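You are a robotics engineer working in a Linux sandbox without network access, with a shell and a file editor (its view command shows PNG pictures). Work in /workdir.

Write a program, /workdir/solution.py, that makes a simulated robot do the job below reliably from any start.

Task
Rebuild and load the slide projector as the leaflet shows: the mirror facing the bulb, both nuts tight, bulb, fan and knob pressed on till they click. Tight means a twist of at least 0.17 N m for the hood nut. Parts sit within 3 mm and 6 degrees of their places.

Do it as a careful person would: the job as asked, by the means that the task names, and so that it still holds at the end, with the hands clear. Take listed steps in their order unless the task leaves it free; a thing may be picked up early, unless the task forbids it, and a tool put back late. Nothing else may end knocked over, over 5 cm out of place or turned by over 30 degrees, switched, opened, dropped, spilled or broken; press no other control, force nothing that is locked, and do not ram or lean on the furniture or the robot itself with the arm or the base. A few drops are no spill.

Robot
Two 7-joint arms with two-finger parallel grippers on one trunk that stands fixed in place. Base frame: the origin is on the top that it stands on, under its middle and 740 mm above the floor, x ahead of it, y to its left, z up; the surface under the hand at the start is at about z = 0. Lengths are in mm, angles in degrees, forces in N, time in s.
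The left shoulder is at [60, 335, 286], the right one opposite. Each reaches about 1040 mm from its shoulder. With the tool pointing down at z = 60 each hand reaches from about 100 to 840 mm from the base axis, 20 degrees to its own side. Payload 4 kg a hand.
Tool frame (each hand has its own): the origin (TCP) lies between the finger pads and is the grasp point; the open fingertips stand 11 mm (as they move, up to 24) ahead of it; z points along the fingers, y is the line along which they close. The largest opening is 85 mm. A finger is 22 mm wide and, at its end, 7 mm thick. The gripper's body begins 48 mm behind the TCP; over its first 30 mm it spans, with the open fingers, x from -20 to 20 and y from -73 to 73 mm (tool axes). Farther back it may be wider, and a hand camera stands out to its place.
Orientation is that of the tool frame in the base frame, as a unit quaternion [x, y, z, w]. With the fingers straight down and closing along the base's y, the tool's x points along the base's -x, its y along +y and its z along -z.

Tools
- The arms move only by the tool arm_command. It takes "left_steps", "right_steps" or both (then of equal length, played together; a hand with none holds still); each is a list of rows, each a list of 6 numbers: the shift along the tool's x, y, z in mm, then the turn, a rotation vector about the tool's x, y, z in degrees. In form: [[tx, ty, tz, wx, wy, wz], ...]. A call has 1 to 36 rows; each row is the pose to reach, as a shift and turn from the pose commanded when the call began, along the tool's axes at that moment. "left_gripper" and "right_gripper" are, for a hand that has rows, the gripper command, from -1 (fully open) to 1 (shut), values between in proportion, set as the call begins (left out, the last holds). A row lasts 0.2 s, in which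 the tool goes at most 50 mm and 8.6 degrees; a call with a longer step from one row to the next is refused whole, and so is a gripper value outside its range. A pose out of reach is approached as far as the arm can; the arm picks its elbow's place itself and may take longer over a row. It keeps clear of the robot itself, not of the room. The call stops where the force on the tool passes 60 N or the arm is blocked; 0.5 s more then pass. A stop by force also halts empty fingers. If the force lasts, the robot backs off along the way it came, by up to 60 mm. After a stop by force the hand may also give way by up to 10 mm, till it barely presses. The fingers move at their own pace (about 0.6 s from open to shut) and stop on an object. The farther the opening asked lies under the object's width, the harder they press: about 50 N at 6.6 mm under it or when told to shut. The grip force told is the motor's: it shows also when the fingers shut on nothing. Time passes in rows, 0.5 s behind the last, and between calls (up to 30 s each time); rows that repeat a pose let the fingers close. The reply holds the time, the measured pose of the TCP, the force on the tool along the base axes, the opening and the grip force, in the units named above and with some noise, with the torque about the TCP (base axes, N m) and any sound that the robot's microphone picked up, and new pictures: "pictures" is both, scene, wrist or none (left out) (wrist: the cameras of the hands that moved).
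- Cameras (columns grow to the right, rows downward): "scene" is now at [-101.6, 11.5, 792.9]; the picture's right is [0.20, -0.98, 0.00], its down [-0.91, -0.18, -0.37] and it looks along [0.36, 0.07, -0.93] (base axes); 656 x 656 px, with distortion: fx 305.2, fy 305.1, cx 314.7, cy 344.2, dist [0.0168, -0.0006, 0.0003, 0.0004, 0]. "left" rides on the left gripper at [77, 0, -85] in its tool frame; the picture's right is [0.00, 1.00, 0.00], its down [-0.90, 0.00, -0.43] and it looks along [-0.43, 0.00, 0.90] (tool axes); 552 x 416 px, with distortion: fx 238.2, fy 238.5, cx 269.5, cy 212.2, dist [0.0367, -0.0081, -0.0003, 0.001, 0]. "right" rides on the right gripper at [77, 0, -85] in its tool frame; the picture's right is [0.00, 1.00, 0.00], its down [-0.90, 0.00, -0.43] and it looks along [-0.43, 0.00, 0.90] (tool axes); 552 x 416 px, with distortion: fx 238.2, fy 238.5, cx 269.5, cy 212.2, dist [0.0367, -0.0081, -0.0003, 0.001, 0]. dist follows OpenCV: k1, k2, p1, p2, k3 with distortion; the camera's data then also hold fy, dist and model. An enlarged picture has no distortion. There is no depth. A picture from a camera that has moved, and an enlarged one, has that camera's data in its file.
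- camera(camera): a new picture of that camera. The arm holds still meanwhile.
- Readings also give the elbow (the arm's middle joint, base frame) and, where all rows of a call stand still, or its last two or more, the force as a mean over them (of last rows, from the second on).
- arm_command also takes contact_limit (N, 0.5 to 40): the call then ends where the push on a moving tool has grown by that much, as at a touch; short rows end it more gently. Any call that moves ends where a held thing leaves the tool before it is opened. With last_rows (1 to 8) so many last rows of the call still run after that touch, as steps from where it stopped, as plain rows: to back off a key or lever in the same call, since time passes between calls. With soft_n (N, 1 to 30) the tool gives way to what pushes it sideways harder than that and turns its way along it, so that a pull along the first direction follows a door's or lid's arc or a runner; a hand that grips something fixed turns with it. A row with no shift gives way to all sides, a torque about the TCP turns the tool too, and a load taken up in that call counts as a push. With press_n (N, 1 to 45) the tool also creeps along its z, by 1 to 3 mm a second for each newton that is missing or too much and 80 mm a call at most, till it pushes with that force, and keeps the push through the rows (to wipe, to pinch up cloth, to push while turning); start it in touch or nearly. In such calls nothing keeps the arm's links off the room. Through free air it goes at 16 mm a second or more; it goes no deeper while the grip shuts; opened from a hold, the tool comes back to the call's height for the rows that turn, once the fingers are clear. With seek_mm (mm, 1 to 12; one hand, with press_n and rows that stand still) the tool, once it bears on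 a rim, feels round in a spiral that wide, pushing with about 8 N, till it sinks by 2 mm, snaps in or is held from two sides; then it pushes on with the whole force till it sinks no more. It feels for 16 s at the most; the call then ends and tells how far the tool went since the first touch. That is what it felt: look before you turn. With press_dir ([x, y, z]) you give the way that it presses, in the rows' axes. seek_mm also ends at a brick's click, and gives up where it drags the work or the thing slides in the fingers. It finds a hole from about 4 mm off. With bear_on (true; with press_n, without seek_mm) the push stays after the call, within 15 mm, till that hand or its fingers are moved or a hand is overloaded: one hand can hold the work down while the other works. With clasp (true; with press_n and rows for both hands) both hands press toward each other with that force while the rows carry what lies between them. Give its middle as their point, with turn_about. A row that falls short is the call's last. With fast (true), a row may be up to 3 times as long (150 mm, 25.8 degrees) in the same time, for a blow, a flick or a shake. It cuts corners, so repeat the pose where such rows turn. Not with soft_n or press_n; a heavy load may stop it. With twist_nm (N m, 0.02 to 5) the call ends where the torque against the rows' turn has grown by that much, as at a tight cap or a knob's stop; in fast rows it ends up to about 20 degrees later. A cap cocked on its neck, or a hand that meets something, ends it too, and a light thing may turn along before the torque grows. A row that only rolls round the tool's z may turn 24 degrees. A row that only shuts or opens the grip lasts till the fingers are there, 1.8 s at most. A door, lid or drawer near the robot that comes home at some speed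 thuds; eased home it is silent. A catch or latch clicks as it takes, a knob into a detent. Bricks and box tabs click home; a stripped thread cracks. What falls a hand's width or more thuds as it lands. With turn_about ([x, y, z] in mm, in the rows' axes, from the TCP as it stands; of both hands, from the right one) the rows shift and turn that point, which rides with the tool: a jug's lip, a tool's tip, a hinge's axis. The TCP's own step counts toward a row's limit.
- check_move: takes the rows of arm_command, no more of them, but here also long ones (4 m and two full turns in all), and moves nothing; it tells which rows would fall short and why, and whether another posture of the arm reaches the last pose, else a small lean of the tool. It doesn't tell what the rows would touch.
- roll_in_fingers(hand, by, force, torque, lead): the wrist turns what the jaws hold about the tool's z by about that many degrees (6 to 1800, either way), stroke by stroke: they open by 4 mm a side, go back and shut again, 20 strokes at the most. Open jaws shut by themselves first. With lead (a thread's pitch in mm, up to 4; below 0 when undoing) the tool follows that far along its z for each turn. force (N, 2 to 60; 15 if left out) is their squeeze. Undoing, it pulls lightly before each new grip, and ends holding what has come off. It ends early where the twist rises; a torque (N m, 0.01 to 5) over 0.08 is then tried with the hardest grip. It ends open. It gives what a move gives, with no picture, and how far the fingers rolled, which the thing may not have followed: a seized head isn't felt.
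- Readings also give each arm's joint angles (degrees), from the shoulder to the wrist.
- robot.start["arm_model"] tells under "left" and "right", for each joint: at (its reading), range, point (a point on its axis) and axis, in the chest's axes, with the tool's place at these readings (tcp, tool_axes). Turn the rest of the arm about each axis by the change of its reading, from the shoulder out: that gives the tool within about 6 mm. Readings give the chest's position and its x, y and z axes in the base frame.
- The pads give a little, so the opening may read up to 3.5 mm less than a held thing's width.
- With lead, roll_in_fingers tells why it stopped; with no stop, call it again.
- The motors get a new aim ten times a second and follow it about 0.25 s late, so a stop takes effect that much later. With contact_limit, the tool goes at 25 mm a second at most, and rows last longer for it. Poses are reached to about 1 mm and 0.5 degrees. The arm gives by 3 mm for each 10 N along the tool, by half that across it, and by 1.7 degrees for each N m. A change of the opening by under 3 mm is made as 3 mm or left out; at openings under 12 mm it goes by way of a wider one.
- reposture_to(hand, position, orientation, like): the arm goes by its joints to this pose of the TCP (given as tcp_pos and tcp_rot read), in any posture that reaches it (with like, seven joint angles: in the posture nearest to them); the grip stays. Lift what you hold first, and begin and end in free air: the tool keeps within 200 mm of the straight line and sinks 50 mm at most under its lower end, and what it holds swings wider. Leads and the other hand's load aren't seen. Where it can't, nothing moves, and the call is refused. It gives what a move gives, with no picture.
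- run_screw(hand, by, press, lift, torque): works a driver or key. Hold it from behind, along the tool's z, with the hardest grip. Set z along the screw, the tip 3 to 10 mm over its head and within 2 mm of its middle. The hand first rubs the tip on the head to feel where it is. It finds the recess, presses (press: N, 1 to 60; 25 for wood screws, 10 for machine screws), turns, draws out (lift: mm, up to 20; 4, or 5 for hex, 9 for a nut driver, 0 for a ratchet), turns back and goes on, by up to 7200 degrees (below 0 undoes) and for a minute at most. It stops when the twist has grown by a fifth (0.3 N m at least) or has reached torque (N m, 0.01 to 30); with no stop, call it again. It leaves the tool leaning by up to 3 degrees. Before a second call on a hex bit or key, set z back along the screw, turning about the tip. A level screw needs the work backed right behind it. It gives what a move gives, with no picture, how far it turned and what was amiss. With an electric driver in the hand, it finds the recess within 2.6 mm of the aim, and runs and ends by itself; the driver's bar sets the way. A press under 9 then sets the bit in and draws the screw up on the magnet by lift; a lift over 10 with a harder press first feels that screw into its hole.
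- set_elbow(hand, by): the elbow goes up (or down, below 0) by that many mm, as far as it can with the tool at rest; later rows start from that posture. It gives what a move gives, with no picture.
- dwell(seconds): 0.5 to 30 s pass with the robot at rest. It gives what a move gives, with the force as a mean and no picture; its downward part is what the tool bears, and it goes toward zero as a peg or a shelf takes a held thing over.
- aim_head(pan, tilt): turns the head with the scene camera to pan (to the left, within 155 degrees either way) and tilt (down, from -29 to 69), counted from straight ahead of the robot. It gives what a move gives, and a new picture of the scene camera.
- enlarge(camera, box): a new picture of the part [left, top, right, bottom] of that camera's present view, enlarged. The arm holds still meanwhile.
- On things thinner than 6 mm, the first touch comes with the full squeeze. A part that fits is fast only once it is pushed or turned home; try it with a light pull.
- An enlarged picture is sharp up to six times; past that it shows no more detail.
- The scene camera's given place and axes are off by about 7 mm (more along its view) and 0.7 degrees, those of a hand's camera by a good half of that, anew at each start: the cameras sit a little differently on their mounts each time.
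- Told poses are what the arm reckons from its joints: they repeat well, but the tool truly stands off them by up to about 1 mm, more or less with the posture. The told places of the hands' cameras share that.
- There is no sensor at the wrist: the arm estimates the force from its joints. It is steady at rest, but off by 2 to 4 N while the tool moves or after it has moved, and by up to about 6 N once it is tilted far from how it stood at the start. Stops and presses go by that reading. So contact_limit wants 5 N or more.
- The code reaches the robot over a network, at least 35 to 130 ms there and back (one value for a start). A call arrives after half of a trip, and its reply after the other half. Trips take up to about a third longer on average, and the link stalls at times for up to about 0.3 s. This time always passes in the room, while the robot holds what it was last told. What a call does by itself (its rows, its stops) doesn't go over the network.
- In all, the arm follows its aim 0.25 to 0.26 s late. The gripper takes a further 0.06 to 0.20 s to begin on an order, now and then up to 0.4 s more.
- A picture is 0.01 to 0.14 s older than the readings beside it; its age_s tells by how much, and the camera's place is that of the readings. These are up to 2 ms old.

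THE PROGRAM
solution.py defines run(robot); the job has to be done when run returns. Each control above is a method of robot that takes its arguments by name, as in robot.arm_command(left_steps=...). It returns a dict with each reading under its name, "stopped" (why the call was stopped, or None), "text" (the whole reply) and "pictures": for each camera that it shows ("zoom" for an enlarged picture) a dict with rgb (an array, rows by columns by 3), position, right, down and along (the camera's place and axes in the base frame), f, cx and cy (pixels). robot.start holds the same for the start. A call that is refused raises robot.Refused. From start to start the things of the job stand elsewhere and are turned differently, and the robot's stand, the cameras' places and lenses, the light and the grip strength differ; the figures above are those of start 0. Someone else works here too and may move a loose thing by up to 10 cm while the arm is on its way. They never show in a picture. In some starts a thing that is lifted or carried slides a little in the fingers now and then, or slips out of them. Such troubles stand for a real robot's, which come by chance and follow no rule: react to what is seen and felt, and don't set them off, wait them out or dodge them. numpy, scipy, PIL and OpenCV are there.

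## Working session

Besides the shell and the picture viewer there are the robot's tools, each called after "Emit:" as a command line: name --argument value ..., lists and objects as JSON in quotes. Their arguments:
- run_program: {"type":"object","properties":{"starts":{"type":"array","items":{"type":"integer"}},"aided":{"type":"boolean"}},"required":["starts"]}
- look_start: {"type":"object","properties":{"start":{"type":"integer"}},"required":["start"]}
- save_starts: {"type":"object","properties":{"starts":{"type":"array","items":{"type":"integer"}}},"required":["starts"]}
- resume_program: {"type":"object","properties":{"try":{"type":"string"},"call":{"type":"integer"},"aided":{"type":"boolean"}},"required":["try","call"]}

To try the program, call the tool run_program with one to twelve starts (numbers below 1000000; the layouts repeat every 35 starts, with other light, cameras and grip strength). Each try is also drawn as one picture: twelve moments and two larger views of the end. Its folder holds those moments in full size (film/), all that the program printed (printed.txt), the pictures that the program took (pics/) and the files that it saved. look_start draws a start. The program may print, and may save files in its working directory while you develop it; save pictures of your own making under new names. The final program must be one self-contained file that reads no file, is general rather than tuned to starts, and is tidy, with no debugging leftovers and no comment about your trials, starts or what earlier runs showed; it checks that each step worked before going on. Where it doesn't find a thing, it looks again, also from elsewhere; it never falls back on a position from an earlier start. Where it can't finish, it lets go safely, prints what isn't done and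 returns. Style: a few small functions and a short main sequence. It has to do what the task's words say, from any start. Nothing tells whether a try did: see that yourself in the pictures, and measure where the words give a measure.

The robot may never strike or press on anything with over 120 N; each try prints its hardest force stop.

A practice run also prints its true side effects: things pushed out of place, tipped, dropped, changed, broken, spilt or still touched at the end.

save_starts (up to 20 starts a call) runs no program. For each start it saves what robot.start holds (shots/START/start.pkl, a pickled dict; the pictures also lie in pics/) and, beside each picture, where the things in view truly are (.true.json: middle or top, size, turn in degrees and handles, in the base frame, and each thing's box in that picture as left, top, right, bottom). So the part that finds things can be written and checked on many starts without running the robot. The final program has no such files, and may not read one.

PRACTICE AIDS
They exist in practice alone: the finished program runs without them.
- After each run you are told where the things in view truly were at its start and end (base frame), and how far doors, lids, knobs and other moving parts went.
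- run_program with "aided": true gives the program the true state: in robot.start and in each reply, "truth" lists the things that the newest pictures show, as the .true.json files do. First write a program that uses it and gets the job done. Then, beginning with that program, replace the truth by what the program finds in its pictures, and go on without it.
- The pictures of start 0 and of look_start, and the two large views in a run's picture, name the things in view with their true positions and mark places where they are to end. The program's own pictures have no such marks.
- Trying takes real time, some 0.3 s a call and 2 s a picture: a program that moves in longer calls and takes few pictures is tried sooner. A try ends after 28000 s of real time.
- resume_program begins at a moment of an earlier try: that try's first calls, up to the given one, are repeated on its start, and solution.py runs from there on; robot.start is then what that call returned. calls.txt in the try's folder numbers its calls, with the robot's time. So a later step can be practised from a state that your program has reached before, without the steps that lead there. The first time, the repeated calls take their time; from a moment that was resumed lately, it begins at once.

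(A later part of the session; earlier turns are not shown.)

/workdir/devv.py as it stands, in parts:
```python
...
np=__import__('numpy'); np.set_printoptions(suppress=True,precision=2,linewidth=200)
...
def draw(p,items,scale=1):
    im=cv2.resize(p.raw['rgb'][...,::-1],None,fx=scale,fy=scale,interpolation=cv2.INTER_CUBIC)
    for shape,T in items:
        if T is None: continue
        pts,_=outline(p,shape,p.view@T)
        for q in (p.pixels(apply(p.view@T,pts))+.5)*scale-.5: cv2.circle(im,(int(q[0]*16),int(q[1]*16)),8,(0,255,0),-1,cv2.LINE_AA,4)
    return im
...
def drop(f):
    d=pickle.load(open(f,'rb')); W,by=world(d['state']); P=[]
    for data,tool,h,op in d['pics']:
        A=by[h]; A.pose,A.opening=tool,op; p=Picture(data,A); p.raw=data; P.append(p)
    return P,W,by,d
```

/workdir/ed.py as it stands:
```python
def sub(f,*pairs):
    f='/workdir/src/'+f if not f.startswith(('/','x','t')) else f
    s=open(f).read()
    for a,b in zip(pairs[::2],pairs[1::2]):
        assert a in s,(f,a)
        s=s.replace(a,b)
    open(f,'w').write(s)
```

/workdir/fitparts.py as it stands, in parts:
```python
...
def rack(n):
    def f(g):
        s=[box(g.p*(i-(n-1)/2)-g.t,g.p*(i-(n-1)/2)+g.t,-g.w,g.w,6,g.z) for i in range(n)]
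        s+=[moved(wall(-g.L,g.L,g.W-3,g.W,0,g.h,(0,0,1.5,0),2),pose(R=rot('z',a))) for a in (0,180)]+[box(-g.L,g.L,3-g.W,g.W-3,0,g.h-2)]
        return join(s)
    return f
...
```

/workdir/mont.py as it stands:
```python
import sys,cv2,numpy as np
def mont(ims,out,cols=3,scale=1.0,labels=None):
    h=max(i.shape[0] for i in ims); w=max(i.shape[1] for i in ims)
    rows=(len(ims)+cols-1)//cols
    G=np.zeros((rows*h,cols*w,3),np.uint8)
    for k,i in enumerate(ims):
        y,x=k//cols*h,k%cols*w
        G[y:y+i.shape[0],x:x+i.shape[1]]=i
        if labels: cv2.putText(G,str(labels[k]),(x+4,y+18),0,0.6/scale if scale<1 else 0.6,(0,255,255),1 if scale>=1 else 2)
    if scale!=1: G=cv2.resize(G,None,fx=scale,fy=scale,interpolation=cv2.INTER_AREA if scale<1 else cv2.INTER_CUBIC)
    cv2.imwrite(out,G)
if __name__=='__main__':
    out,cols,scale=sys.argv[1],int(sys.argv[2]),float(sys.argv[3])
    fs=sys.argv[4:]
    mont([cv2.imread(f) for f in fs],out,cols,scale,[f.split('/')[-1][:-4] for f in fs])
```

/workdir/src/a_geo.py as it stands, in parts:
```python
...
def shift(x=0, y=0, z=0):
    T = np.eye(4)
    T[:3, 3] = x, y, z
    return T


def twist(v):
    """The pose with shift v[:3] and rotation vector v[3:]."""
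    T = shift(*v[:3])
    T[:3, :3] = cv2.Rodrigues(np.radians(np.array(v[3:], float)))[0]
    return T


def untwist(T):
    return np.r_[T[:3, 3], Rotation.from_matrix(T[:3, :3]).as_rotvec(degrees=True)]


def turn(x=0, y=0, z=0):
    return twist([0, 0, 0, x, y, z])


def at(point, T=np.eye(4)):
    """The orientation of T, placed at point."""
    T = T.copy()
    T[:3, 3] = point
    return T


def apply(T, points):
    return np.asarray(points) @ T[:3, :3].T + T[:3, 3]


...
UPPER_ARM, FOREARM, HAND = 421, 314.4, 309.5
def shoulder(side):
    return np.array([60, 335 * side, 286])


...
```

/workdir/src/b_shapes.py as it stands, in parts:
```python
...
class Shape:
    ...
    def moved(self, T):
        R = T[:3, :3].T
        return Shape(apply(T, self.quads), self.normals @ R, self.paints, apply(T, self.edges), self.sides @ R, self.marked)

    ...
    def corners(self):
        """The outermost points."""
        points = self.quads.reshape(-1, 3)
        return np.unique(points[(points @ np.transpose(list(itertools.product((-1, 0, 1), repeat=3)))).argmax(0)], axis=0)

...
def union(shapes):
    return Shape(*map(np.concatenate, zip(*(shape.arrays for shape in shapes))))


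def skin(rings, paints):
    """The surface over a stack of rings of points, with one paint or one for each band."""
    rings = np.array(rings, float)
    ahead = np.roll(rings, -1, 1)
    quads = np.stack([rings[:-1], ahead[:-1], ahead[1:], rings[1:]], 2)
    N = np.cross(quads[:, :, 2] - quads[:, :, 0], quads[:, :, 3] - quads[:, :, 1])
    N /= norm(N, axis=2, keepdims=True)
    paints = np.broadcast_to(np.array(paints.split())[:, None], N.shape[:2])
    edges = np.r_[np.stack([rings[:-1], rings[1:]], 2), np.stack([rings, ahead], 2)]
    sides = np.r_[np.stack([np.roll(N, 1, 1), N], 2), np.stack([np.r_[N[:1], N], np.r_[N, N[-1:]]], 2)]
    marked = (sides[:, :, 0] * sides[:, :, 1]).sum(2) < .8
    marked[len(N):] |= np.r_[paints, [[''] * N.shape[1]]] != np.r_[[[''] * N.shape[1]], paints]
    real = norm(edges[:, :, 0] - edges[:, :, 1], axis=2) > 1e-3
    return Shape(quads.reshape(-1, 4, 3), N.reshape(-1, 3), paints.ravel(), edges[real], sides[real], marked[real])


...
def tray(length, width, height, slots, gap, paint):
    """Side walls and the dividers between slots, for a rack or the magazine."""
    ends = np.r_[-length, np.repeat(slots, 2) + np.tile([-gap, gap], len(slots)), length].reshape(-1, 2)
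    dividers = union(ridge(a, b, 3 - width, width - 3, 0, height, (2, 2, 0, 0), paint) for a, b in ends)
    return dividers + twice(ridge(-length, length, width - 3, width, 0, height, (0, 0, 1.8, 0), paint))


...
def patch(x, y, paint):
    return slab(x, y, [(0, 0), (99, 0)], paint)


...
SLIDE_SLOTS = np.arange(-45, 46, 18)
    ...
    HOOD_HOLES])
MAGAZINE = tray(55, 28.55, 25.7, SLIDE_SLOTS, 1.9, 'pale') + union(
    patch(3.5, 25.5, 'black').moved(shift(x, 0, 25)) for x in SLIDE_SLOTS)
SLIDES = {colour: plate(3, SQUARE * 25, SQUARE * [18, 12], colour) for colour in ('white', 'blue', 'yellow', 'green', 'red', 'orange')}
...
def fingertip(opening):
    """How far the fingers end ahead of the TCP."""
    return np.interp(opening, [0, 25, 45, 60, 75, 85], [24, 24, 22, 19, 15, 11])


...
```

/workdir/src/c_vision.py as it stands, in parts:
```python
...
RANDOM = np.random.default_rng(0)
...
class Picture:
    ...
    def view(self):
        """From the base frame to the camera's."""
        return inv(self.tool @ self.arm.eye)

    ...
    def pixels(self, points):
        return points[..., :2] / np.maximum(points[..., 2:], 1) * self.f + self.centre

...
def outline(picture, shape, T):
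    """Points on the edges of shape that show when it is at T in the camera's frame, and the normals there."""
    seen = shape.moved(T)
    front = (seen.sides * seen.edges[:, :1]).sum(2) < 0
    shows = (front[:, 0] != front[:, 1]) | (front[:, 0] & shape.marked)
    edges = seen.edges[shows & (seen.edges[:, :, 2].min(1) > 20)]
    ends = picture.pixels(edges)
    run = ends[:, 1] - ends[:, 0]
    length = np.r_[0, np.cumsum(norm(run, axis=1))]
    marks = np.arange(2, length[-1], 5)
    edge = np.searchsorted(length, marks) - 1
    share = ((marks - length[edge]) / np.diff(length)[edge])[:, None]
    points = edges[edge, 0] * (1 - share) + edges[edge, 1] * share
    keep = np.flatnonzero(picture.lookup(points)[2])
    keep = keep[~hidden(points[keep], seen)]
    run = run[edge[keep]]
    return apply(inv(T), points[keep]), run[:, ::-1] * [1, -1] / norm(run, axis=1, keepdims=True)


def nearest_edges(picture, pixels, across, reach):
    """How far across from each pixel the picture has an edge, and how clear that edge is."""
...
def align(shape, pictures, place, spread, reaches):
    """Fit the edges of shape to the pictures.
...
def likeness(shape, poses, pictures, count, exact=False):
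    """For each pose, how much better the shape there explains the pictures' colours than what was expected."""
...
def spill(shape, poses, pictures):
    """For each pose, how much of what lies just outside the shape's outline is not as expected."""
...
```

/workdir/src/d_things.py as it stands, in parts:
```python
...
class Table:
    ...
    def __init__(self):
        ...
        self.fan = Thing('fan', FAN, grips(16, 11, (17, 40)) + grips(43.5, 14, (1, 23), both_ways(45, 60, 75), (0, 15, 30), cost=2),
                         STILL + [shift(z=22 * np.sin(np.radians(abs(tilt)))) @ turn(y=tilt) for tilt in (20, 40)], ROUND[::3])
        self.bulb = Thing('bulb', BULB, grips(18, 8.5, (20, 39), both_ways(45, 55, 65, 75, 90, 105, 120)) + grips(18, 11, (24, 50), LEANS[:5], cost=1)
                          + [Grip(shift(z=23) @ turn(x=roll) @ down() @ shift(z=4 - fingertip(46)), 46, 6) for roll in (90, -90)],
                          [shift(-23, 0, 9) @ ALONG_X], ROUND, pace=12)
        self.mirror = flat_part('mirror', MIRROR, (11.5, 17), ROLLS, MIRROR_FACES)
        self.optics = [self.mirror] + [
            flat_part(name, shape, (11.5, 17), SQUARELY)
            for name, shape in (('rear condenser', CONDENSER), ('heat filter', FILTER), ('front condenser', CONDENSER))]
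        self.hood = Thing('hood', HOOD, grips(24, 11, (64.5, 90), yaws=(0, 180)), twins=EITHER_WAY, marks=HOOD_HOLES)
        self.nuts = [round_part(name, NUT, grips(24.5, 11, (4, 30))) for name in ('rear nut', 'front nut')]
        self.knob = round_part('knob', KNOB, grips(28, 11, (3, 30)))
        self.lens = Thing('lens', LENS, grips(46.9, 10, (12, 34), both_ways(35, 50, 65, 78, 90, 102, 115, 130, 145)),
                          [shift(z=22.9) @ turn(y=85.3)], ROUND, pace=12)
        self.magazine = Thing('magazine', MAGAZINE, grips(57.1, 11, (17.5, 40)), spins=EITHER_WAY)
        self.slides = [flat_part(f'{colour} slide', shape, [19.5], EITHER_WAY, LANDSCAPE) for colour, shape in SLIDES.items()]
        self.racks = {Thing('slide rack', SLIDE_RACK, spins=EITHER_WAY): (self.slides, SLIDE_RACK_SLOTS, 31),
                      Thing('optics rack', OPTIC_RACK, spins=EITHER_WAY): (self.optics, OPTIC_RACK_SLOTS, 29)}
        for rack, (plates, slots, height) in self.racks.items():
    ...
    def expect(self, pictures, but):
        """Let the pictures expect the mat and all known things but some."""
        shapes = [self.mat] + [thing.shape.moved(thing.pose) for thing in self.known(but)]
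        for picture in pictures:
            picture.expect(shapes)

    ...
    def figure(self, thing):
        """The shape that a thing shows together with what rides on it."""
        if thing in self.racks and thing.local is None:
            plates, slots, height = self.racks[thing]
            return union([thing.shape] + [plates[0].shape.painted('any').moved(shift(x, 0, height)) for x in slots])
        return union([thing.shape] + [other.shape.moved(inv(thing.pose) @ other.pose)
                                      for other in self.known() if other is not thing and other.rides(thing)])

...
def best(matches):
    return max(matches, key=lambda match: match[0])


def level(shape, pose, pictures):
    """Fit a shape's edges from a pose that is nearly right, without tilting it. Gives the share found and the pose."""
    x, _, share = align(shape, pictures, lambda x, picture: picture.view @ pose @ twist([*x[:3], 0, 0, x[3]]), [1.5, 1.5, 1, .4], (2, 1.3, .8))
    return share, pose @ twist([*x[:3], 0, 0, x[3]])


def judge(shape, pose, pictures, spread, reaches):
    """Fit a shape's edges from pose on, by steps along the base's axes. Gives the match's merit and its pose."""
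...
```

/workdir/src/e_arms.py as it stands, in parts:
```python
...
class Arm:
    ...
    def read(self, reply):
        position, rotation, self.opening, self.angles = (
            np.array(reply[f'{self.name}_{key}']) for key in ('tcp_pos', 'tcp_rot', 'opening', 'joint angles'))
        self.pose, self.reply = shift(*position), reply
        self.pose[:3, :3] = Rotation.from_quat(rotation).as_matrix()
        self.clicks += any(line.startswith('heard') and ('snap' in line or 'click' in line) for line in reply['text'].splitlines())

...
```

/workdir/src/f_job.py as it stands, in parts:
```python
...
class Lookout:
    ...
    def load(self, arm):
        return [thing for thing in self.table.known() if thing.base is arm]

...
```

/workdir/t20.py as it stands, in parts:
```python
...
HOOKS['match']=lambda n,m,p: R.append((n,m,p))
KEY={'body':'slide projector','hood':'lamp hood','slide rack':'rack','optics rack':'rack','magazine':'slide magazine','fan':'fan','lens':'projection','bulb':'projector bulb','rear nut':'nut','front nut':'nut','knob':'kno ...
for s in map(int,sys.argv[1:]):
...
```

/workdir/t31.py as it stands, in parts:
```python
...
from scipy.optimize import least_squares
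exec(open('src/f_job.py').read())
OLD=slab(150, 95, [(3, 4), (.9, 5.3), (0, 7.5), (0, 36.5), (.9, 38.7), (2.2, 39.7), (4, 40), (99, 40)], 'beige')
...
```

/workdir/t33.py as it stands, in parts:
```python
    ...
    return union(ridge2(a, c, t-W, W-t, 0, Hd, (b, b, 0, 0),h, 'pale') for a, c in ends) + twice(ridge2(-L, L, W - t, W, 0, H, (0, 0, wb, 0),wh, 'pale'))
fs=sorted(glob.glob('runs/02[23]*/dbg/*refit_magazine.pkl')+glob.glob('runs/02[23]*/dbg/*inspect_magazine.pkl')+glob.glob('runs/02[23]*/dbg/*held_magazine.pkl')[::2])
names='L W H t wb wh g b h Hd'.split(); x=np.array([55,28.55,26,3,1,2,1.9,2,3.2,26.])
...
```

View /workdir/tmp/m.jpg

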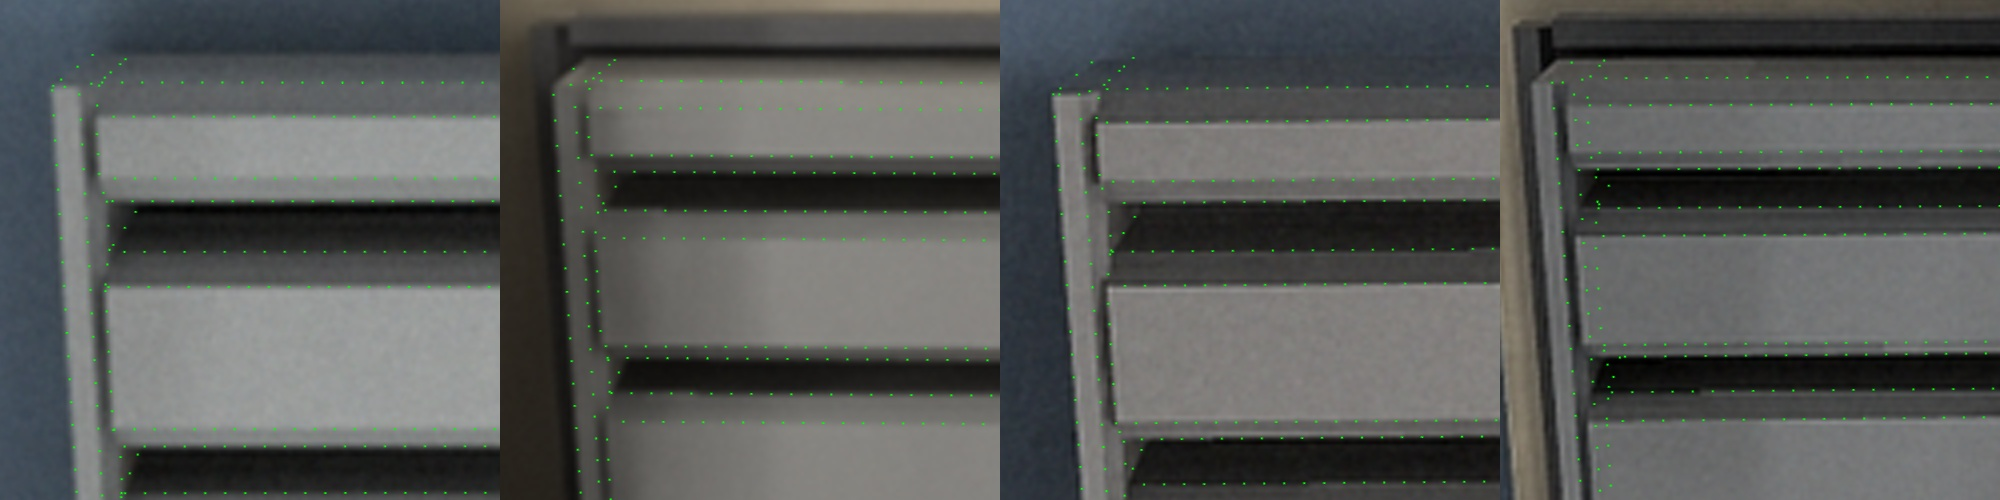

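```bash
cd /workdir; python3 - <<'E'
from ed import sub
sub('b_shapes.py',
"(sides[:, :, 0] * sides[:, :, 1]).sum(2) < .8","(sides[:, :, 0] * sides[:, :, 1]).sum(2) < .855",
"0, height, (0, 0, 1.8, 0), paint","0, height, (0, 0, 1.1, 0), paint",
"""tray(55, 28.55, 25.7, SLIDE_SLOTS, 1.9, 'pale') + union(
    patch(3.5, 25.5, 'black').moved(shift(x, 0, 25)) for x in SLIDE_SLOTS)""",
"""tray(55, 28.55, 26, SLIDE_SLOTS, 1.8, 'pale') + union(patch(1.8, 25.5, 'black').moved(shift(x, 0, 22.8)) for x in SLIDE_SLOTS)""")
E
cat > t34.py <<'E'
import sys; from devv import *
for f in sorted(glob.glob('runs/02[23]*/dbg/*refit_magazine.pkl'))+sorted(glob.glob('runs/023*/dbg/*refit_*rack.pkl'))[::6]:
    P,W,by,d=drop(f); p=P[0]; th=by[f.split('refit_')[1][:-4].replace('_',' ')]; W.expect([p],[th]); shape=W.figure(th)
    T0=at([*d['pose'][:2,3],0],d['pose'])
    sh,T=best(level(shape,T0@shift(a,b,c),[p]) for a in (-1.5,0,1.5) for b in (-1.2,0,1.2) for c in (-1,1))
    R=[judge(shape,at([*T[:2,3],0],T)@twist(RANDOM.normal(size=6)*[2,2,0,0,0,1]),[p],[4,4,.5,.1,.1,6],(6,4,3,2,1.5,1)) for _ in range(8)]
    print(f[5:-4],round(sh,2),T[2,3].round(1),np.array([m for m,_ in R]).round(2),np.array([norm((U-T)[:3,3]) for _,U in R]).round(1),flush=True)
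E
OMP_NUM_THREADS=1 python3 t34.py
```

```text
022_start35/dbg/091_refit_magazine 0.93 0.5 [1.42 1.42 1.42 1.42 1.42 1.42 1.42 1.42] [0.1 0.1 0.1 0.1 0.1 0.1 0.1 0.1]
022_start37/dbg/093_refit_magazine 0.9 -0.2 [1.51 1.51 1.51 1.51 1.51 1.51 1.51 0.86] [0.  0.  0.  0.  0.  0.  0.  3.7]
022_start38/dbg/079_refit_magazine 0.95 -0.8 [1.44 1.44 1.44 1.44 1.44 1.44 1.44 0.8 ] [0.  0.  0.  0.  0.  0.  0.  3.6]
023_start40/dbg/091_refit_magazine 0.95 1.1 [1.52 0.88 0.88 1.52 1.35 1.52 1.52 1.52] [0.1 3.6 3.6 0.1 1.2 0.1 0.1 0.1]
023_start40/dbg/093_refit_magazine 0.93 0.2 [1.43 1.43 1.43 1.43 1.43 1.43 1.43 0.82] [0.  0.  0.  0.  0.  0.  0.  3.6]
023_start41/dbg/097_refit_magazine 0.94 1.4 [1.47 1.47 1.47 1.47 0.84 1.47 1.47 1.47] [0.1 0.1 0.1 0.1 3.6 0.1 0.1 0.1]
023_start43/dbg/070_refit_magazine 0.93 0.2 [1.4 1.4 1.4 1.4 1.4 1.4 1.4 1.4] [0.1 0.1 0.1 0.1 0.1 0.1 0.1 0.1]
023_start44/dbg/078_refit_magazine 0.94 0.2 [1.44 1.44 1.44 1.44 1.44 1.44 1.44 1.44] [0.1 0.1 0.1 0.1 0.1 0.1 0.1 0.1]
023_start39/dbg/017_refit_optics_rack 0.72 0.2 [0.71 1.07 1.07 1.07 1.07 1.07 0.81 0.73] [6.  0.  0.  0.  0.  0.  2.2 4.1]
023_start40/dbg/022_refit_optics_rack 0.76 1.1 [1.21 1.21 1.21 1.21 1.21 1.21 1.21 1.21] [0.3 0.3 0.3 0.3 0.3 0.3 0.4 0.4]
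023_start40/dbg/137_refit_slide_rack 0.78 0.9 [1.24 0.85 1.24 1.24 1.24 1.24 1.24 1.24] [0.3 3.3 0.3 0.3 0.3 0.2 0.3 0.3]
023_start41/dbg/044_refit_optics_rack 0.72 0.5 [1.19 1.19 1.19 1.19 1.19 1.19 0.8  1.19] [0.1 0.1 0.1 0.1 0.1 0.1 6.1 0.1]
023_start41/dbg/129_refit_slide_rack 0.78 1.3 [1.29 1.28 1.29 1.28 1.29 1.01 0.93 1.29] [0.4 0.4 0.3 0.3 0.3 4.  3.7 0.4]
023_start43/dbg/022_refit_optics_rack 0.78 0.2 [1.27 1.27 1.27 1.27 1.27 1.27 1.27 1.27] [0.1 0.1 0.  0.1 0.1 0.  0.1 0.1]
023_start43/dbg/094_refit_slide_rack 0.81 0.7 [1.22 1.23 1.23 1.23 1.23 1.23 0.81 1.23] [0.3 0.3 0.3 0.3 0.3 0.3 3.1 0.3]
023_start44/dbg/044_refit_optics_rack 0.68 0.4 [1.26 1.26 1.26 1.26 1.26 1.26 1.26 1.26] [0.1 0.1 0.1 0.1 0.1 0.1 0.1 0.1]
023_start44/dbg/121_refit_slide_rack 0.79 0.2 [1.19 1.26 1.26 1.26 1.26 1.27 1.26 0.95] [0.1 0.1 0.1 0.1 0.1 0.1 0.1 4.1]
```

```bash
cd /workdir; cat > t35.py <<'E'
# edge-on held fits: list hypotheses
import sys; from devv import *
exec(open('src/f_job.py').read())
def hyps(part,pads,picture):
    held = inv(pads) @ part.pose; out=[]
    for slid in (0, 2.5, 5, 8, 11):
      for turned in (0, 6, -6, 13, -13):
        x,z=-pads[2,[0,2]]*slid
        start = twist([x, 0, z, 0, turned, 0]) @ held
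        step, _, share = align(part.shape, [picture], lambda step, picture: picture.view @ pads @ twist(step) @ start,[1.5, .5, 1.5, 1, 3, 1], (2, 1.5, 1, .7))
        pose, change = pads @ twist(step) @ start, untwist(twist(step) @ start @ inv(held))
        out.append((share,likeness(part.shape, pose[None], [picture], 300, True)[0],spill(part.shape,pose[None],[picture])[0],change,pose))
    return out
R=[]
for f in sorted(glob.glob(f'runs/{sys.argv[1]}/dbg/*held*.pkl')):
    name=f.split('held_')[1][:-4].replace('_',' ')
    if 'start36' in f and name=='hood': continue
    P,W,by,d=drop(f); p=P[0]; part=by[name]; arm=part.base; arm.pose=d['state']['arms'][arm.hand][2]
    key={'rear condenser': 'condenser', 'front condenser': 'condenser', 'rear nut': 'nut', 'front nut': 'nut', 'heat filter': 'filter', 'lens': 'projection', 'hood': 'lamp hood', 'bulb': 'projector bulb', 'magazine': 'slide magazine'}.get(name,name.replace(' slide',' photo'))
    c=(part.shape.corners.min(0)+part.shape.corners.max(0))/2
    tr=[t for t in d['truth'] if key in t['name'] and norm(apply(part.pose,c)-t['centre'])<30]
    if not tr: continue
    W.expect([p],[part]); H=hyps(part,arm.pose@shift(z=fingertip(p.arm.opening)-5),p)
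    R.append((f,name,float(p.arm.opening),[(s,l,sp,ch,norm(apply(T,c)-tr[0]['centre']),np.degrees(np.arccos(min(abs(T[2,2]),1)))-min(tr[0]['tilt'],180-tr[0]['tilt'])) for s,l,sp,ch,T in H]))
pickle.dump(R,open(sys.argv[2],'wb'))
E
export OMP_NUM_THREADS=1; (python3 t35.py '022*' tmp/h1.pkl & python3 t35.py '023*' tmp/h2.pkl; wait); cat > t36.py <<'E'
import pickle,numpy as np,sys
from numpy.linalg import norm
R=pickle.load(open('tmp/h1.pkl','rb'))+pickle.load(open('tmp/h2.pkl','rb'))
print(len(R),sum(r[2]<8 for r in R))
for wl,ws,a,b in [(.5,0,80,250),(.5,.5,80,250),(.5,1,80,250),(1,.5,80,250),(.5,0,50,150),(.5,.5,50,150),(.5,1,50,150),(.5,2,50,150),(.5,1,30,100)]:
    bad=[]
    for f,name,o,H in R:
        h=max(H,key=lambda h:h[0]+wl*h[1]-ws*h[2]-norm(h[3]/np.repeat([a,b],3)))
        if h[4]>3.5 or (abs(h[5])>4 and ('slide' in name or 'cond' in name)): bad.append(f"{f[14:16]}/{f.split('/')[-1][:3]}{name[:4]}:{h[4]:.0f},{h[5]:.0f}")
    print(wl,ws,a,b,len(bad),*bad)
E
python3 t36.py
```

```text
311 68
0.5 0 80 250 19 37/018mirr:4,1 37/021mirr:4,-0 37/024mirr:5,-0 39/045fron:1,-89 39/047fron:1,-89 39/051fron:1,-89 39/053fron:1,-89 40/041fron:4,-0 40/044fron:1,-86 40/046fron:1,-88 40/050fron:0,-88 40/052fron:1,-89 40/124blue:2,5 40/126blue:5,8 40/128blue:6,-10 40/138yell:2,4 41/039rear:2,-86 41/041rear:1,-88 41/132red :7,13
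0.5 0.5 80 250 18 37/018mirr:4,1 37/021mirr:4,-0 37/024mirr:5,-0 39/045fron:1,-89 39/047fron:1,-89 39/051fron:1,-89 39/053fron:1,-89 40/041fron:4,-0 40/044fron:1,-86 40/046fron:1,-88 40/050fron:0,-88 40/052fron:1,-89 40/124blue:2,5 40/126blue:6,1 40/128blue:11,-6 41/039rear:2,-86 41/041rear:1,-88 41/132red :7,13
0.5 1 80 250 20 36/046heat:4,3 37/018mirr:4,1 37/021mirr:4,-0 37/024mirr:5,-0 39/045fron:1,-89 39/047fron:1,-89 39/051fron:1,-89 39/053fron:1,-89 40/041fron:4,-0 40/044fron:1,-86 40/046fron:1,-88 40/050fron:0,-88 40/052fron:1,-89 40/124blue:2,5 40/126blue:9,7 40/128blue:10,-6 41/039rear:2,-86 41/041rear:1,-88 41/132red :7,13 43/027rear:7,-11
1 0.5 80 250 19 37/018mirr:4,1 37/021mirr:4,-0 37/024mirr:5,-0 39/045fron:1,-88 39/047fron:1,-89 39/051fron:1,-89 39/053fron:1,-89 40/041fron:4,-0 40/044fron:1,-86 40/046fron:1,-88 40/050fron:0,-88 40/052fron:1,-89 40/124blue:2,5 40/126blue:6,1 40/128blue:6,-10 41/039rear:2,-86 41/041rear:1,-88 41/132red :7,13 43/027rear:7,-11
0.5 0 50 150 16 37/021mirr:4,-0 39/045fron:1,-89 39/047fron:1,-89 39/051fron:1,-89 39/053fron:1,-89 40/041fron:4,-0 40/044fron:1,-86 40/046fron:1,-88 40/050fron:2,-88 40/052fron:1,-89 40/124blue:2,5 40/128blue:6,-10 40/138yell:2,4 41/039rear:2,-86 41/041rear:1,-88 41/132red :7,13
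0.5 0.5 50 150 17 37/021mirr:4,-0 39/045fron:1,-89 39/047fron:1,-89 39/051fron:1,-89 39/053fron:1,-89 40/041fron:4,-0 40/044fron:1,-86 40/046fron:1,-88 40/050fron:2,-88 40/052fron:1,-89 40/124blue:2,5 40/126blue:6,1 40/128blue:6,-10 41/039rear:2,-86 41/041rear:1,-88 41/132red :7,13 43/027rear:4,-9
0.5 1 50 150 18 36/046heat:4,3 37/021mirr:4,-0 39/045fron:1,-89 39/047fron:1,-89 39/051fron:1,-89 39/053fron:1,-89 40/041fron:4,-0 40/044fron:1,-86 40/046fron:1,-88 40/050fron:2,-88 40/052fron:1,-89 40/124blue:2,5 40/126blue:9,7 40/128blue:10,-6 41/039rear:2,-86 41/041rear:1,-88 41/132red :7,13 43/027rear:4,-9
0.5 2 50 150 30 35/011bulb:7,5 36/046heat:4,3 36/052fron:13,12 37/021mirr:4,-0 37/103whit:4,5 38/034rear:1,4 39/045fron:1,-89 39/047fron:1,-89 39/051fron:1,-89 39/053fron:1,-89 40/041fron:4,-0 40/044fron:1,-86 40/046fron:1,-88 40/050fron:2,-88 40/052fron:7,-76 40/124blue:2,5 40/126blue:9,7 40/128blue:10,-6 40/134blue:4,6 41/028mirr:4,-84 41/039rear:2,-86 41/041rear:1,-88 41/094lens:5,12 41/106whit:6,13 41/132red :7,13 41/138red :6,13 42/029heat:9,14 43/027rear:4,-9 43/031heat:4,5 43/085blue:5,12
0.5 1 30 100 17 37/021mirr:4,-0 39/045fron:1,-89 39/047fron:1,-89 39/051fron:1,-89 39/053fron:1,-89 40/041fron:4,-0 40/044fron:1,-86 40/046fron:1,-88 40/050fron:2,-88 40/052fron:1,-89 40/124blue:2,5 40/126blue:9,7 40/128blue:10,-6 41/039rear:2,-86 41/041rear:1,-88 41/132red :7,13 43/027rear:4,-9
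```

```bash
cd /workdir; cat > t37.py <<'E'
import pickle,numpy as np,sys
np.set_printoptions(suppress=True,precision=1,linewidth=200)
R=pickle.load(open('tmp/h1.pkl','rb'))+pickle.load(open('tmp/h2.pkl','rb'))
for f,name,o,H in R:
    if any(k in f for k in ('41/dbg/132','40/dbg/124','40/dbg/126','37/dbg/021')):
        print(f); seen=[]
        for h in [H[0]]+sorted(H,key=lambda h:-h[0]-h[1]/2)[:6]:
            print('   %.2f %.2f %.2f'%h[:3],h[3],'err %.1f %.1f'%h[4:])
E
python3 t37.py; cat > t38.py <<'E'
from devv import *
ims=[]
for f in ['023_start41/dbg/132','023_start41/dbg/130','023_start40/dbg/124','023_start40/dbg/126','022_start37/dbg/021','023_start43/dbg/027']:
    f=glob.glob('runs/'+f+'*.pkl')[0]; P,W,by,d=drop(f); p=P[0]; name=f.split('held_')[1][:-4].replace('_',' '); part=by[name]; part.base.pose=d['state']['arms'][part.base.hand][2]; W.expect([p],[part])
    ims+=[draw(p,[],3)[150:900,740:940],draw(p,[(part.shape,part.pose)],3)[150:900,740:940]]
cv2.imwrite('tmp/m.jpg',np.hstack(ims)[:,:,:])
E
python3 t38.py
```

```text
runs/022_start37/dbg/021_held_mirror.pkl
   0.08 0.00 0.87 [ 0.8  0.1  0.3 -0.1  0.5  0.1] err 1.1 -0.3
   0.15 0.00 0.87 [  0.1  -0.   -0.2   0.  -12.6   0. ] err 4.3 -0.4
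   0.13 0.00 0.87 [-1.9  0.1  1.4 -0.1 -6.3  0.1] err 5.3 -0.4
   0.13 0.00 0.87 [ -1.5   0.    1.7  -0.  -12.5   0. ] err 6.6 -0.4
   0.13 0.00 0.87 [-0.7 -0.  -0.2  0.  -6.8 -0. ] err 3.6 -0.3
   0.11 0.00 0.87 [-1.9  0.   4.5 -0.  13.3  0. ] err 3.0 -0.3
   0.11 0.00 0.88 [ -3.   -0.1   3.6   0.1 -13.2  -0. ] err 9.2 -0.3
runs/023_start40/dbg/124_held_blue_slide.pkl
   0.88 0.26 0.31 [-0.1  0.1  0.1 -0.1  0.1  0.2] err 1.2 -0.7
   0.92 0.27 0.26 [-0.8  0.  -0.1 -0.2  5.9  0.3] err 1.7 5.0
   0.90 0.28 0.33 [  5.4   0.1   5.9  -0.1 -12.4   0.2] err 10.7 11.3
   0.89 0.26 0.26 [-0.   0.1  0.4 -0.2 12.   0.3] err 5.2 11.1
   0.88 0.26 0.31 [-0.1  0.1  0.1 -0.1  0.1  0.2] err 1.2 -0.7
   0.91 0.20 0.27 [ 1.   0.1  1.8 -0.2  6.2  0.2] err 3.2 5.2
   0.87 0.25 0.35 [  7.3   0.1   8.3  -0.1 -12.5   0.2] err 13.1 11.5
runs/023_start40/dbg/126_held_blue_slide.pkl
   0.84 0.20 0.33 [ 0.2  0.   0.3 -0.  -0.9  0. ] err 1.3 -4.3
   0.92 0.25 0.50 [  1.8   0.1   1.7  -0.  -13.    0.1] err 5.1 7.8
   0.92 0.24 0.33 [ 3.2  0.   3.5 -0.1  6.   0.1] err 6.5 1.2
   0.91 0.26 0.50 [  3.5   0.1   3.5  -0.  -13.1   0.1] err 6.3 7.8
   0.91 0.24 0.39 [ 3.4  0.   3.6 -0.1 -0.3  0.1] err 5.0 -4.9
   0.90 0.26 0.50 [  5.6   0.1   5.6  -0.  -13.2   0.1] err 8.4 7.9
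   0.90 0.23 0.50 [  7.8   0.1   7.7   0.  -13.2   0.1] err 11.0 7.9
runs/023_start41/dbg/132_held_red_slide.pkl
   0.75 0.17 0.50 [ 0.   0.  -0.   0.4  0.  -0.2] err 0.6 0.5
   0.87 0.11 0.36 [ -0.   -0.1  -0.1  -0.2 -12.8   0.4] err 6.8 12.9
   0.85 0.10 0.50 [ 3.4  0.1  7.2  0.6 13.1 -0.6] err 9.7 13.1
   0.86 0.07 0.50 [ 2.4  0.1  4.6  0.5 12.8 -0.6] err 7.8 12.7
   0.86 0.03 0.50 [ 1.2  0.1  2.3  0.4 13.2 -0.6] err 6.6 13.1
   0.81 0.08 0.50 [ 4.7  0.1  9.9  0.6 13.1 -0.6] err 12.1 13.1
   0.83 0.02 0.49 [ 0.1  0.1  0.   0.3 13.1 -0.6] err 6.2 13.1
```

View /workdir/tmp/m.jpg

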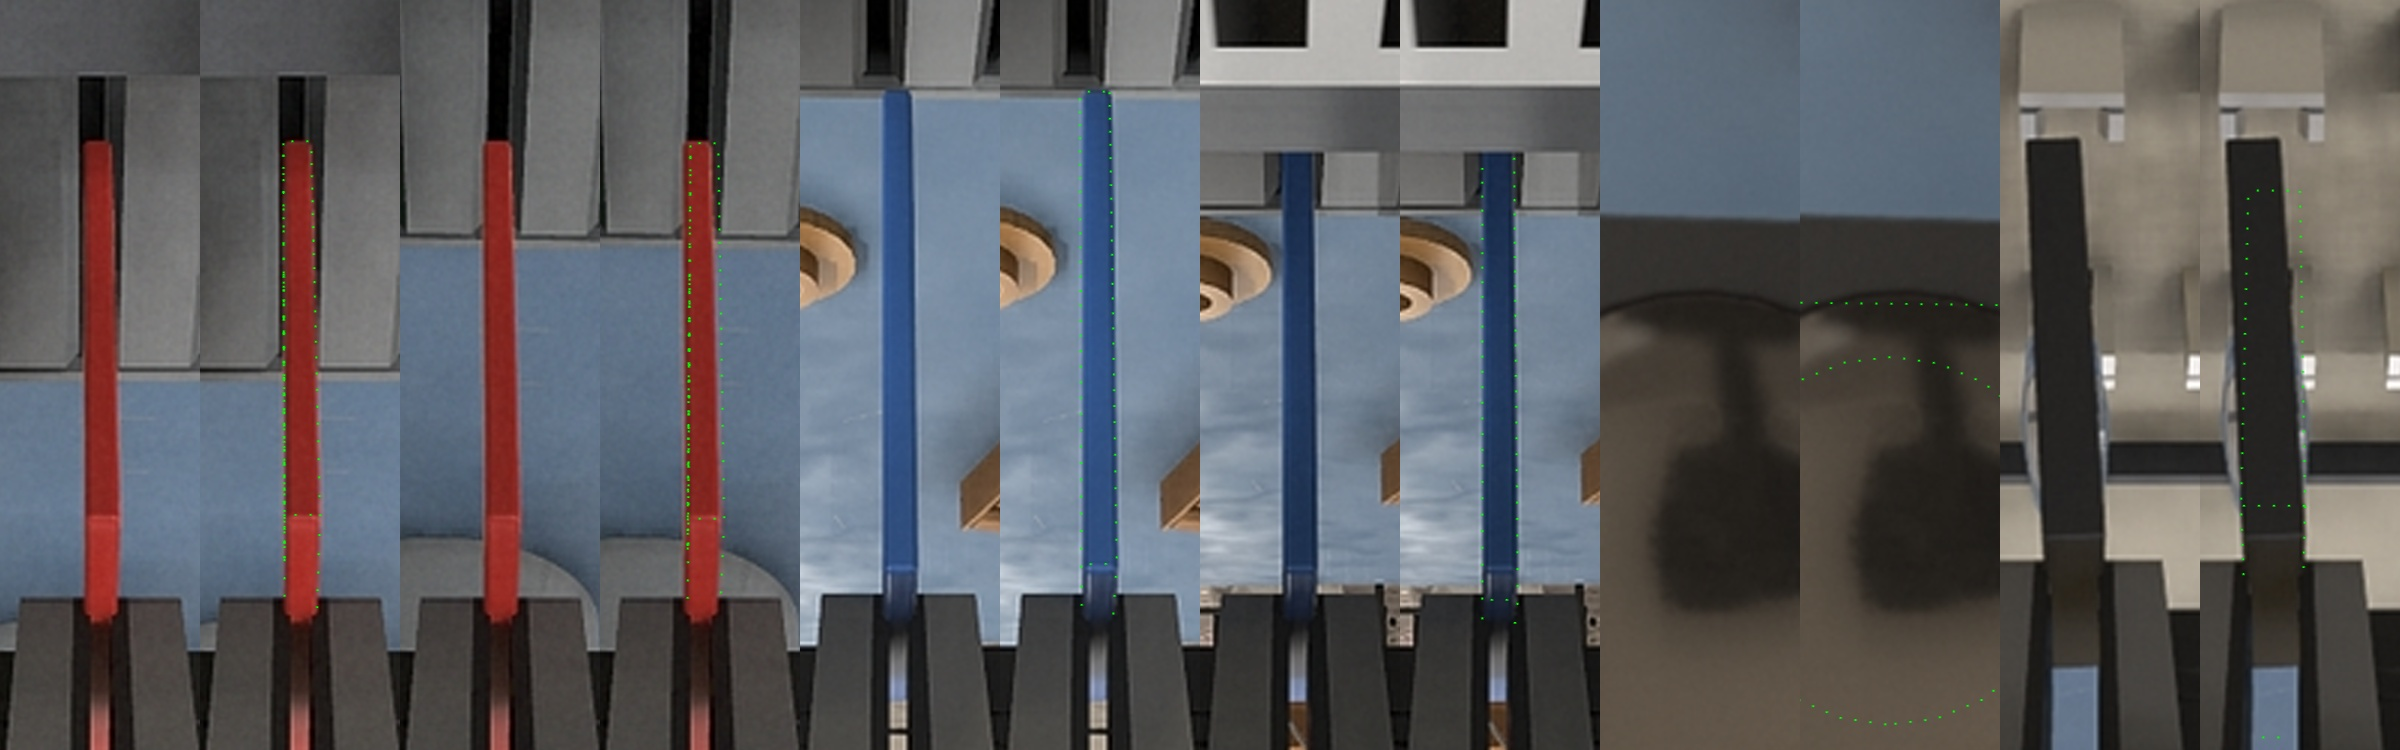

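```bash
cd /workdir; python3 - <<'E'
from ed import sub
sub('c_vision.py',
"""    front = (seen.sides * seen.edges[:, :1]).sum(2) < 0
    shows = (front[:, 0] != front[:, 1]) | (front[:, 0] & shape.marked)
""","""    facing = -(seen.sides * seen.edges[:, :1]).sum(2) / norm(seen.edges[:, :1], axis=2)
    shows = (facing.prod(1) < 0) | shape.marked & (facing.min(1) > .06)
""")
s=open('t35.py').read()
s=s.replace("def hyps","""def even(shape,pose,picture):
    points, across = outline(picture, shape, picture.view @ pose)
    if not len(points): return np.zeros(3)
    offset, clear = nearest_edges(picture, picture.pixels(apply(picture.view @ pose, points)), across, 3)
    dens=((across @ across.T) ** 8).sum(1)
    return np.array([(w@(clear*(abs(offset)<1.5)))/(w.sum()+8*w.min()) for w in (dens**-.5,dens**-.75,dens**-1)])
def hyps""").replace("spill(part.shape,pose[None],[picture])[0]","even(part.shape,pose,picture)").replace("if 'start36' in f and name=='hood'","if 'start36' in f and name=='hood' or 'start37' in f and name=='mirror'")
open('t35.py','w').write(s)
E
export OMP_NUM_THREADS=1; (python3 t35.py '022*' tmp/h1.pkl & python3 t35.py '023*' tmp/h2.pkl; wait); cat > t36.py <<'E'
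import pickle,numpy as np,sys
from numpy.linalg import norm
R=pickle.load(open('tmp/h1.pkl','rb'))+pickle.load(open('tmp/h2.pkl','rb'))
print(len(R),sum(r[2]<8 for r in R))
for k in range(4):
  for a,b in [(80,250),(50,150)]:
    bad=[];E=[];M=[];marg=[]
    for f,name,o,H in R:
        m=lambda h:np.r_[h[0],h[2]][k]+h[1]/2-norm(h[3]/np.repeat([a,b],3))
        h=max(H,key=m); E.append(h[4]); M.append(m(h)); t=min(abs(h[5]),abs(abs(h[5])-90))
        if o<8 and h[4]<3: marg.append(m(h)-max(m(g) for g in H if g[4]>4))
        if h[4]>3.5 or (t>4 and ('slide' in name or 'cond' in name)): bad.append(f"{f[14:16]}/{f.split('/')[-1][:3]}{name[:4]}:{h[4]:.0f},{t:.0f}")
    print(k,a,b,np.mean(E).round(2),np.percentile(M,[0,5,50]).round(2),np.percentile(marg,[0,10,50]).round(2),len(bad),*bad)
E
python3 t36.py
```

```text
306 66
0 80 250 1.29 [0.1  0.62 1.04] [0.02 0.06 0.12] 4 35/011bulb:4,5 40/041fron:4,0 40/044fron:1,5 40/128blue:4,6
0 50 150 1.29 [0.09 0.61 1.04] [0.03 0.07 0.15] 4 35/011bulb:4,5 40/041fron:4,0 40/044fron:1,5 40/128blue:4,6
1 80 250 1.32 [0.1  0.68 1.05] [0.01 0.08 0.17] 4 35/011bulb:4,5 38/034rear:1,4 40/041fron:4,0 40/128blue:8,11
1 50 150 1.31 [0.09 0.67 1.05] [0.03 0.09 0.2 ] 4 35/011bulb:4,5 38/034rear:1,4 40/041fron:4,0 40/128blue:8,11
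2 80 250 1.32 [0.1  0.69 1.06] [0.02 0.09 0.2 ] 4 35/011bulb:4,5 38/034rear:1,4 40/041fron:4,0 40/128blue:8,11
2 50 150 1.3 [0.09 0.68 1.05] [0.04 0.12 0.23] 4 35/011bulb:4,5 38/034rear:1,4 40/041fron:4,0 40/128blue:8,11
3 80 250 1.32 [0.1  0.71 1.06] [0.04 0.1  0.23] 6 35/011bulb:4,5 35/030rear:1,5 38/034rear:1,4 40/041fron:4,0 40/128blue:8,11 41/051fron:1,7
3 50 150 1.3 [0.09 0.7  1.05] [0.06 0.13 0.27] 5 35/011bulb:4,5 35/030rear:1,5 38/034rear:1,4 40/041fron:4,0 40/128blue:8,11
```

```bash
cd /workdir; grep -m1 "#421 " runs/023_start39/log.txt | sed 's/.*row 11/row 11/'; python3 - <<'E'
from devv import *
def fk(side,q):
    T=shift(*shoulder(side))@turn(z=-side*q[0])@turn(y=q[1])@turn(z=side*q[2])@shift(z=UPPER_ARM); e=T[:3,3]
    T=T@turn(y=q[3])@shift(z=FOREARM); w=T[:3,3]
    T=T@turn(z=side*q[4])@turn(y=q[5])@shift(z=HAND)
    return e.round(),w.round(),T[:3,3].round()
print(fk(1,[87,58,15,46,28,95,64])); print(fk(1,[87,58,-15,46,28,95,64])); print(fk(-1,[-32,6,20,83,-2,91,4]))
E
```

```text
row 11: the arm would meet the other arm; short by 9.0 mm and 1.0 degrees)']
(array([ 79., -22., 509.]), array([ 153., -319.,  440.]), array([ 330., -195.,  219.]))
(array([ 79., -22., 509.]), array([  36., -325.,  440.]), array([ 128., -245.,  155.]))
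(array([  97., -358.,  705.]), array([ 291., -605.,  712.]), array([ 292., -607.,  403.]))
```

```bash
cd /workdir; ./lg 023_start40 'checkpoint magazine' | grep "marks\|locate\|plan" | head -12 | cut -c1-130; grep -h -B1 "^marks.*slide" runs/022_start3[578]/log.txt runs/023_start4[0-4]/log.txt | grep -v "^--" | paste - - | grep -v confirm | sed 's/  */ /g' | awk '{print}' | cut -c7-170 | awk '!/ 6[89]\.[0-9] /' | head -40
```

```text
plan white slide 5.00 3.57 right 11 0 
locate white slide 0.97 14.27 [ 153.8 -224.1 31.1 -0.4 0.7 97. ] [100]
marks white slide [0.73 0.72 0.4 0.39 0.77 0.77 0.34 0.35] 
plan white slide inf inf left 0 0 
locate white slide 1.04 1.14 [ 154.8 -224.2 31.3 -0.7 0.7 97.1] [101]
marks white slide [0.74 0.74 0.41 0.41 0.77 0.78 0.36 0.37] 
plan white slide 54.80 13.88 right 36 ('', array([ 530., -270., 2., -91., 52., 91.])) 
locate white slide 1.41 139.68 [ 289.1 -231.5 1.3 55.3 77.1 -55.3] [103]
locate white slide 1.45 1.91 [ 287.8 -232.4 2.8 82.9 -61.4 83.3] [104]
marks white slide [0.86 0.85 0.18 0.2 0.21 0.2 0.37 0.37] 
plan white slide 26.57 4.67 left 31 ('', array([450., -70., 2., 91., 52., -91.])) 
locate white slide 1.44 14.61 [ 282.6 -218.3 2.1 82.7 -59.9 84.4] [106]
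slide rack 1.08 [ 252.7 -228.3 -0.1 -0. 0. 103. ] 	marks slide rack [0.] 
white slide 1.12 [ 301.5 166.3 67.6 -0.5 -0.1 -139.3] 	marks white slide [0.4 0.4 0.05 0.05 0.06 0.06 0.06 0.08] 
yellow slide 0.98 [274.3 142.6 67.3 -1.3 0.9 40.3] 	marks yellow slide [0.23 0.25 0. 0. 0.11 0.11 0.07 0.07] 
slide rack 1.15 [ 286.1 -309.2 -0.2 -0. 0. 89.7] 	marks slide rack [0.] 
slide rack 1.22 [ 182.7 -176.8 0. -0. 0. 105. ] 	marks slide rack [0.] 
slide rack 1.05 [ 152.6 -211.5 -0.1 -0. 0. 96.6] 	marks slide rack [0.] 
white slide 0.97 [ 153.8 -224.1 31.1 -0.4 0.7 97. ] 	marks white slide [0.73 0.72 0.4 0.39 0.77 0.77 0.34 0.35] 
white slide 1.04 [ 154.8 -224.2 31.3 -0.7 0.7 97.1] 	marks white slide [0.74 0.74 0.41 0.41 0.77 0.78 0.36 0.37] 
white slide 1.45 [ 287.8 -232.4 2.8 82.9 -61.4 83.3] 	marks white slide [0.86 0.85 0.18 0.2 0.21 0.2 0.37 0.37] 
white slide 1.44 [ 282.6 -218.3 2.1 82.7 -59.9 84.4] 	marks white slide [0.85 0.85 0.18 0.2 0.18 0.18 0.36 0.36] 
white slide 1.33 [ 529.3 -270.8 2.1 46.5 82.2 -46.1] 	marks white slide [0.85 0.85 0.34 0.35 0.35 0.34 0.21 0.2 ] 
blue slide 0.78 [ 277.2 111.6 78. -7.3 -159.6 81.1] 	marks blue slide [0.7 0.7 0.54 0.53 0.97 0.97 0.62 0.62] 
blue slide 0.93 [312. 104.3 79. -0. 60.9 164.6] 	marks blue slide [0.84 0.83 0.38 0.39 0.43 0.43 0.28 0.28] 
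yellow slide 0.97 [ 297.4 109.5 69. -179.8 6.2 0.8] 	marks yellow slide [0.91 0.91 0.04 0.04 0.74 0.74 0.04 0.03] 
yellow slide 0.94 [297.4 109.8 69. 0.2 -0.4 176. ] 	marks yellow slide [0.33 0.32 0.15 0.14 0.58 0.55 0.1 0.11] 
slide rack 1.12 [ 279.9 -341.5 -0.1 -0. 0. 71.2] 	marks slide rack [0.] 
blue slide 1.00 [ 304.7 -265.9 30.8 0.2 -0.1 70.9] 	marks blue slide [0.76 0.75 0.51 0.51 0.47 0.47 0.48 0.48] 
green slide 1.11 [ 294. -297. 30.9 -0.1 0.1 71. ] 	marks green slide [0.49 0.49 0.32 0.31 0.54 0.53 0.33 0.33] 
red slide 0.81 [253.9 -7. 78. 26.3 -25.3 -85.7] 	marks red slide [0.39 0.38 0.37 0.37 0.39 0.39 0.19 0.2 ] 
orange slide 1.04 [ 284.1 -323.4 30.4 -5.2 -3.2 -108.9] 	marks orange slide [0.66 0.65 0.24 0.25 0.65 0.66 0.26 0.27] 
green slide 0.99 [252.6 12. 69. 0.2 0.1 -88.4] 	marks green slide [0.29 0.29 0.06 0.06 0.57 0.56 0.07 0.07] 
green slide 1.00 [252.3 11.9 69. 0.1 0.3 -88.4] 	marks green slide [0.3 0.3 0.04 0.05 0.54 0.53 0.04 0.03] 
green slide 0.87 [ 252.2 11.9 69. -125.2 -129. 0.1] 	marks green slide [0.62 0.63 0.19 0.2 0.3 0.3 0.19 0.2 ] 
green slide 0.95 [252.4 11.9 69. 0. -0. -88.4] 	marks green slide [0.19 0.2 0.16 0.16 0.48 0.48 0.15 0.15] 
slide rack 1.14 [ 208.1 -108.4 -0.1 -0. 0. 83.3] 	marks slide rack [0.] 
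slide rack 1.04 [ 170.4 -113.9 0.2 0. -0. 63.8] 	marks slide rack [0.] 
yellow slide 1.12 [319.8 206.8 69. 0.6 0.5 -85.6] 	marks yellow slide [0.53 0.53 0.14 0.15 0.77 0.75 0.14 0.15] 
yellow slide 0.98 [319.5 206.5 68. 0. -0.2 -85.6] 	marks yellow slide [0.53 0.53 0.18 0.17 0.7 0.71 0.18 0.18] 
slide rack 1.17 [ 283. -166.4 -0. 0. -0. 92. ] 	marks slide rack [0.] 
white slide 1.44 [391.6 -58.4 1.9 -78.1 -65.3 -76.7] 	marks white slide [0.3 0.3 0.32 0.32 0.93 0.94 0.14 0.15] 
white slide 1.47 [ 529.9 -270.9 1.4 46.7 80.9 -46.7] 	marks white slide [0.95 0.94 0.37 0.37 0.27 0.27 0.2 0.18] 
```

```bash
cd /workdir; cat > t39.py <<'E'
from devv import *
ims=[];seen={}
for f in sorted(glob.glob('runs/02[23]*/dbg/*locate_*_slide.pkl')):
    d=pickle.load(open(f,'rb')); T=d['pose']; name=f.split('locate_')[1][:-4]
    key=(name,abs(T[2,0])>.8,T[2,3]>55)
    if seen.get(key,0)>=1: continue
    tr=[t for t in d['truth'] if name.split('_')[0]+' photo' in t['name'] and norm(T[:3,3]-t['centre'])<5]
    if not tr: continue
    seen[key]=1; P,W,by,d=drop(f)
    p=max(P,key=lambda p:abs((p.view@T)[:3,0]@(p.view@T)[:3,3])/norm((p.view@T)[:3,3]))
    c=p.pixels(apply(p.view,T[None,:3,3]))[0].astype(int); im=cv2.copyMakeBorder(p.raw['rgb'][...,::-1],80,80,80,80,0)[c[1]+10:c[1]+150,c[0]+10:c[0]+150]
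    im=cv2.resize(np.uint8(255*(im/255)**.6),(330,330),interpolation=cv2.INTER_CUBIC); cv2.putText(im,f'{name} {tr[0].get("tilt")}',(3,15),0,.5,(0,255,255)); ims.append(im)
mont(ims,'tmp/m.jpg',5)
E
python3 t39.py; ls runs/023_start40; grep -i "photo" runs/023_start40/*.txt | head -12 | cut -c1-200
```

```text
calls.txt
dbg
film
film.png
log.txt
pics
printed.txt
solution.py
state_blue_slide.pkl
state_bulb.pkl
state_fan.pkl
state_front_condenser.pkl
state_front_nut.pkl
state_green_slide.pkl
state_heat_filter.pkl
state_hood.pkl
state_knob.pkl
state_lens.pkl
state_magazine.pkl
state_mirror.pkl
state_orange_slide.pkl
state_ready.pkl
state_rear_condenser.pkl
state_rear_nut.pkl
state_red_slide.pkl
state_white_slide.pkl
state_yellow_slide.pkl
```

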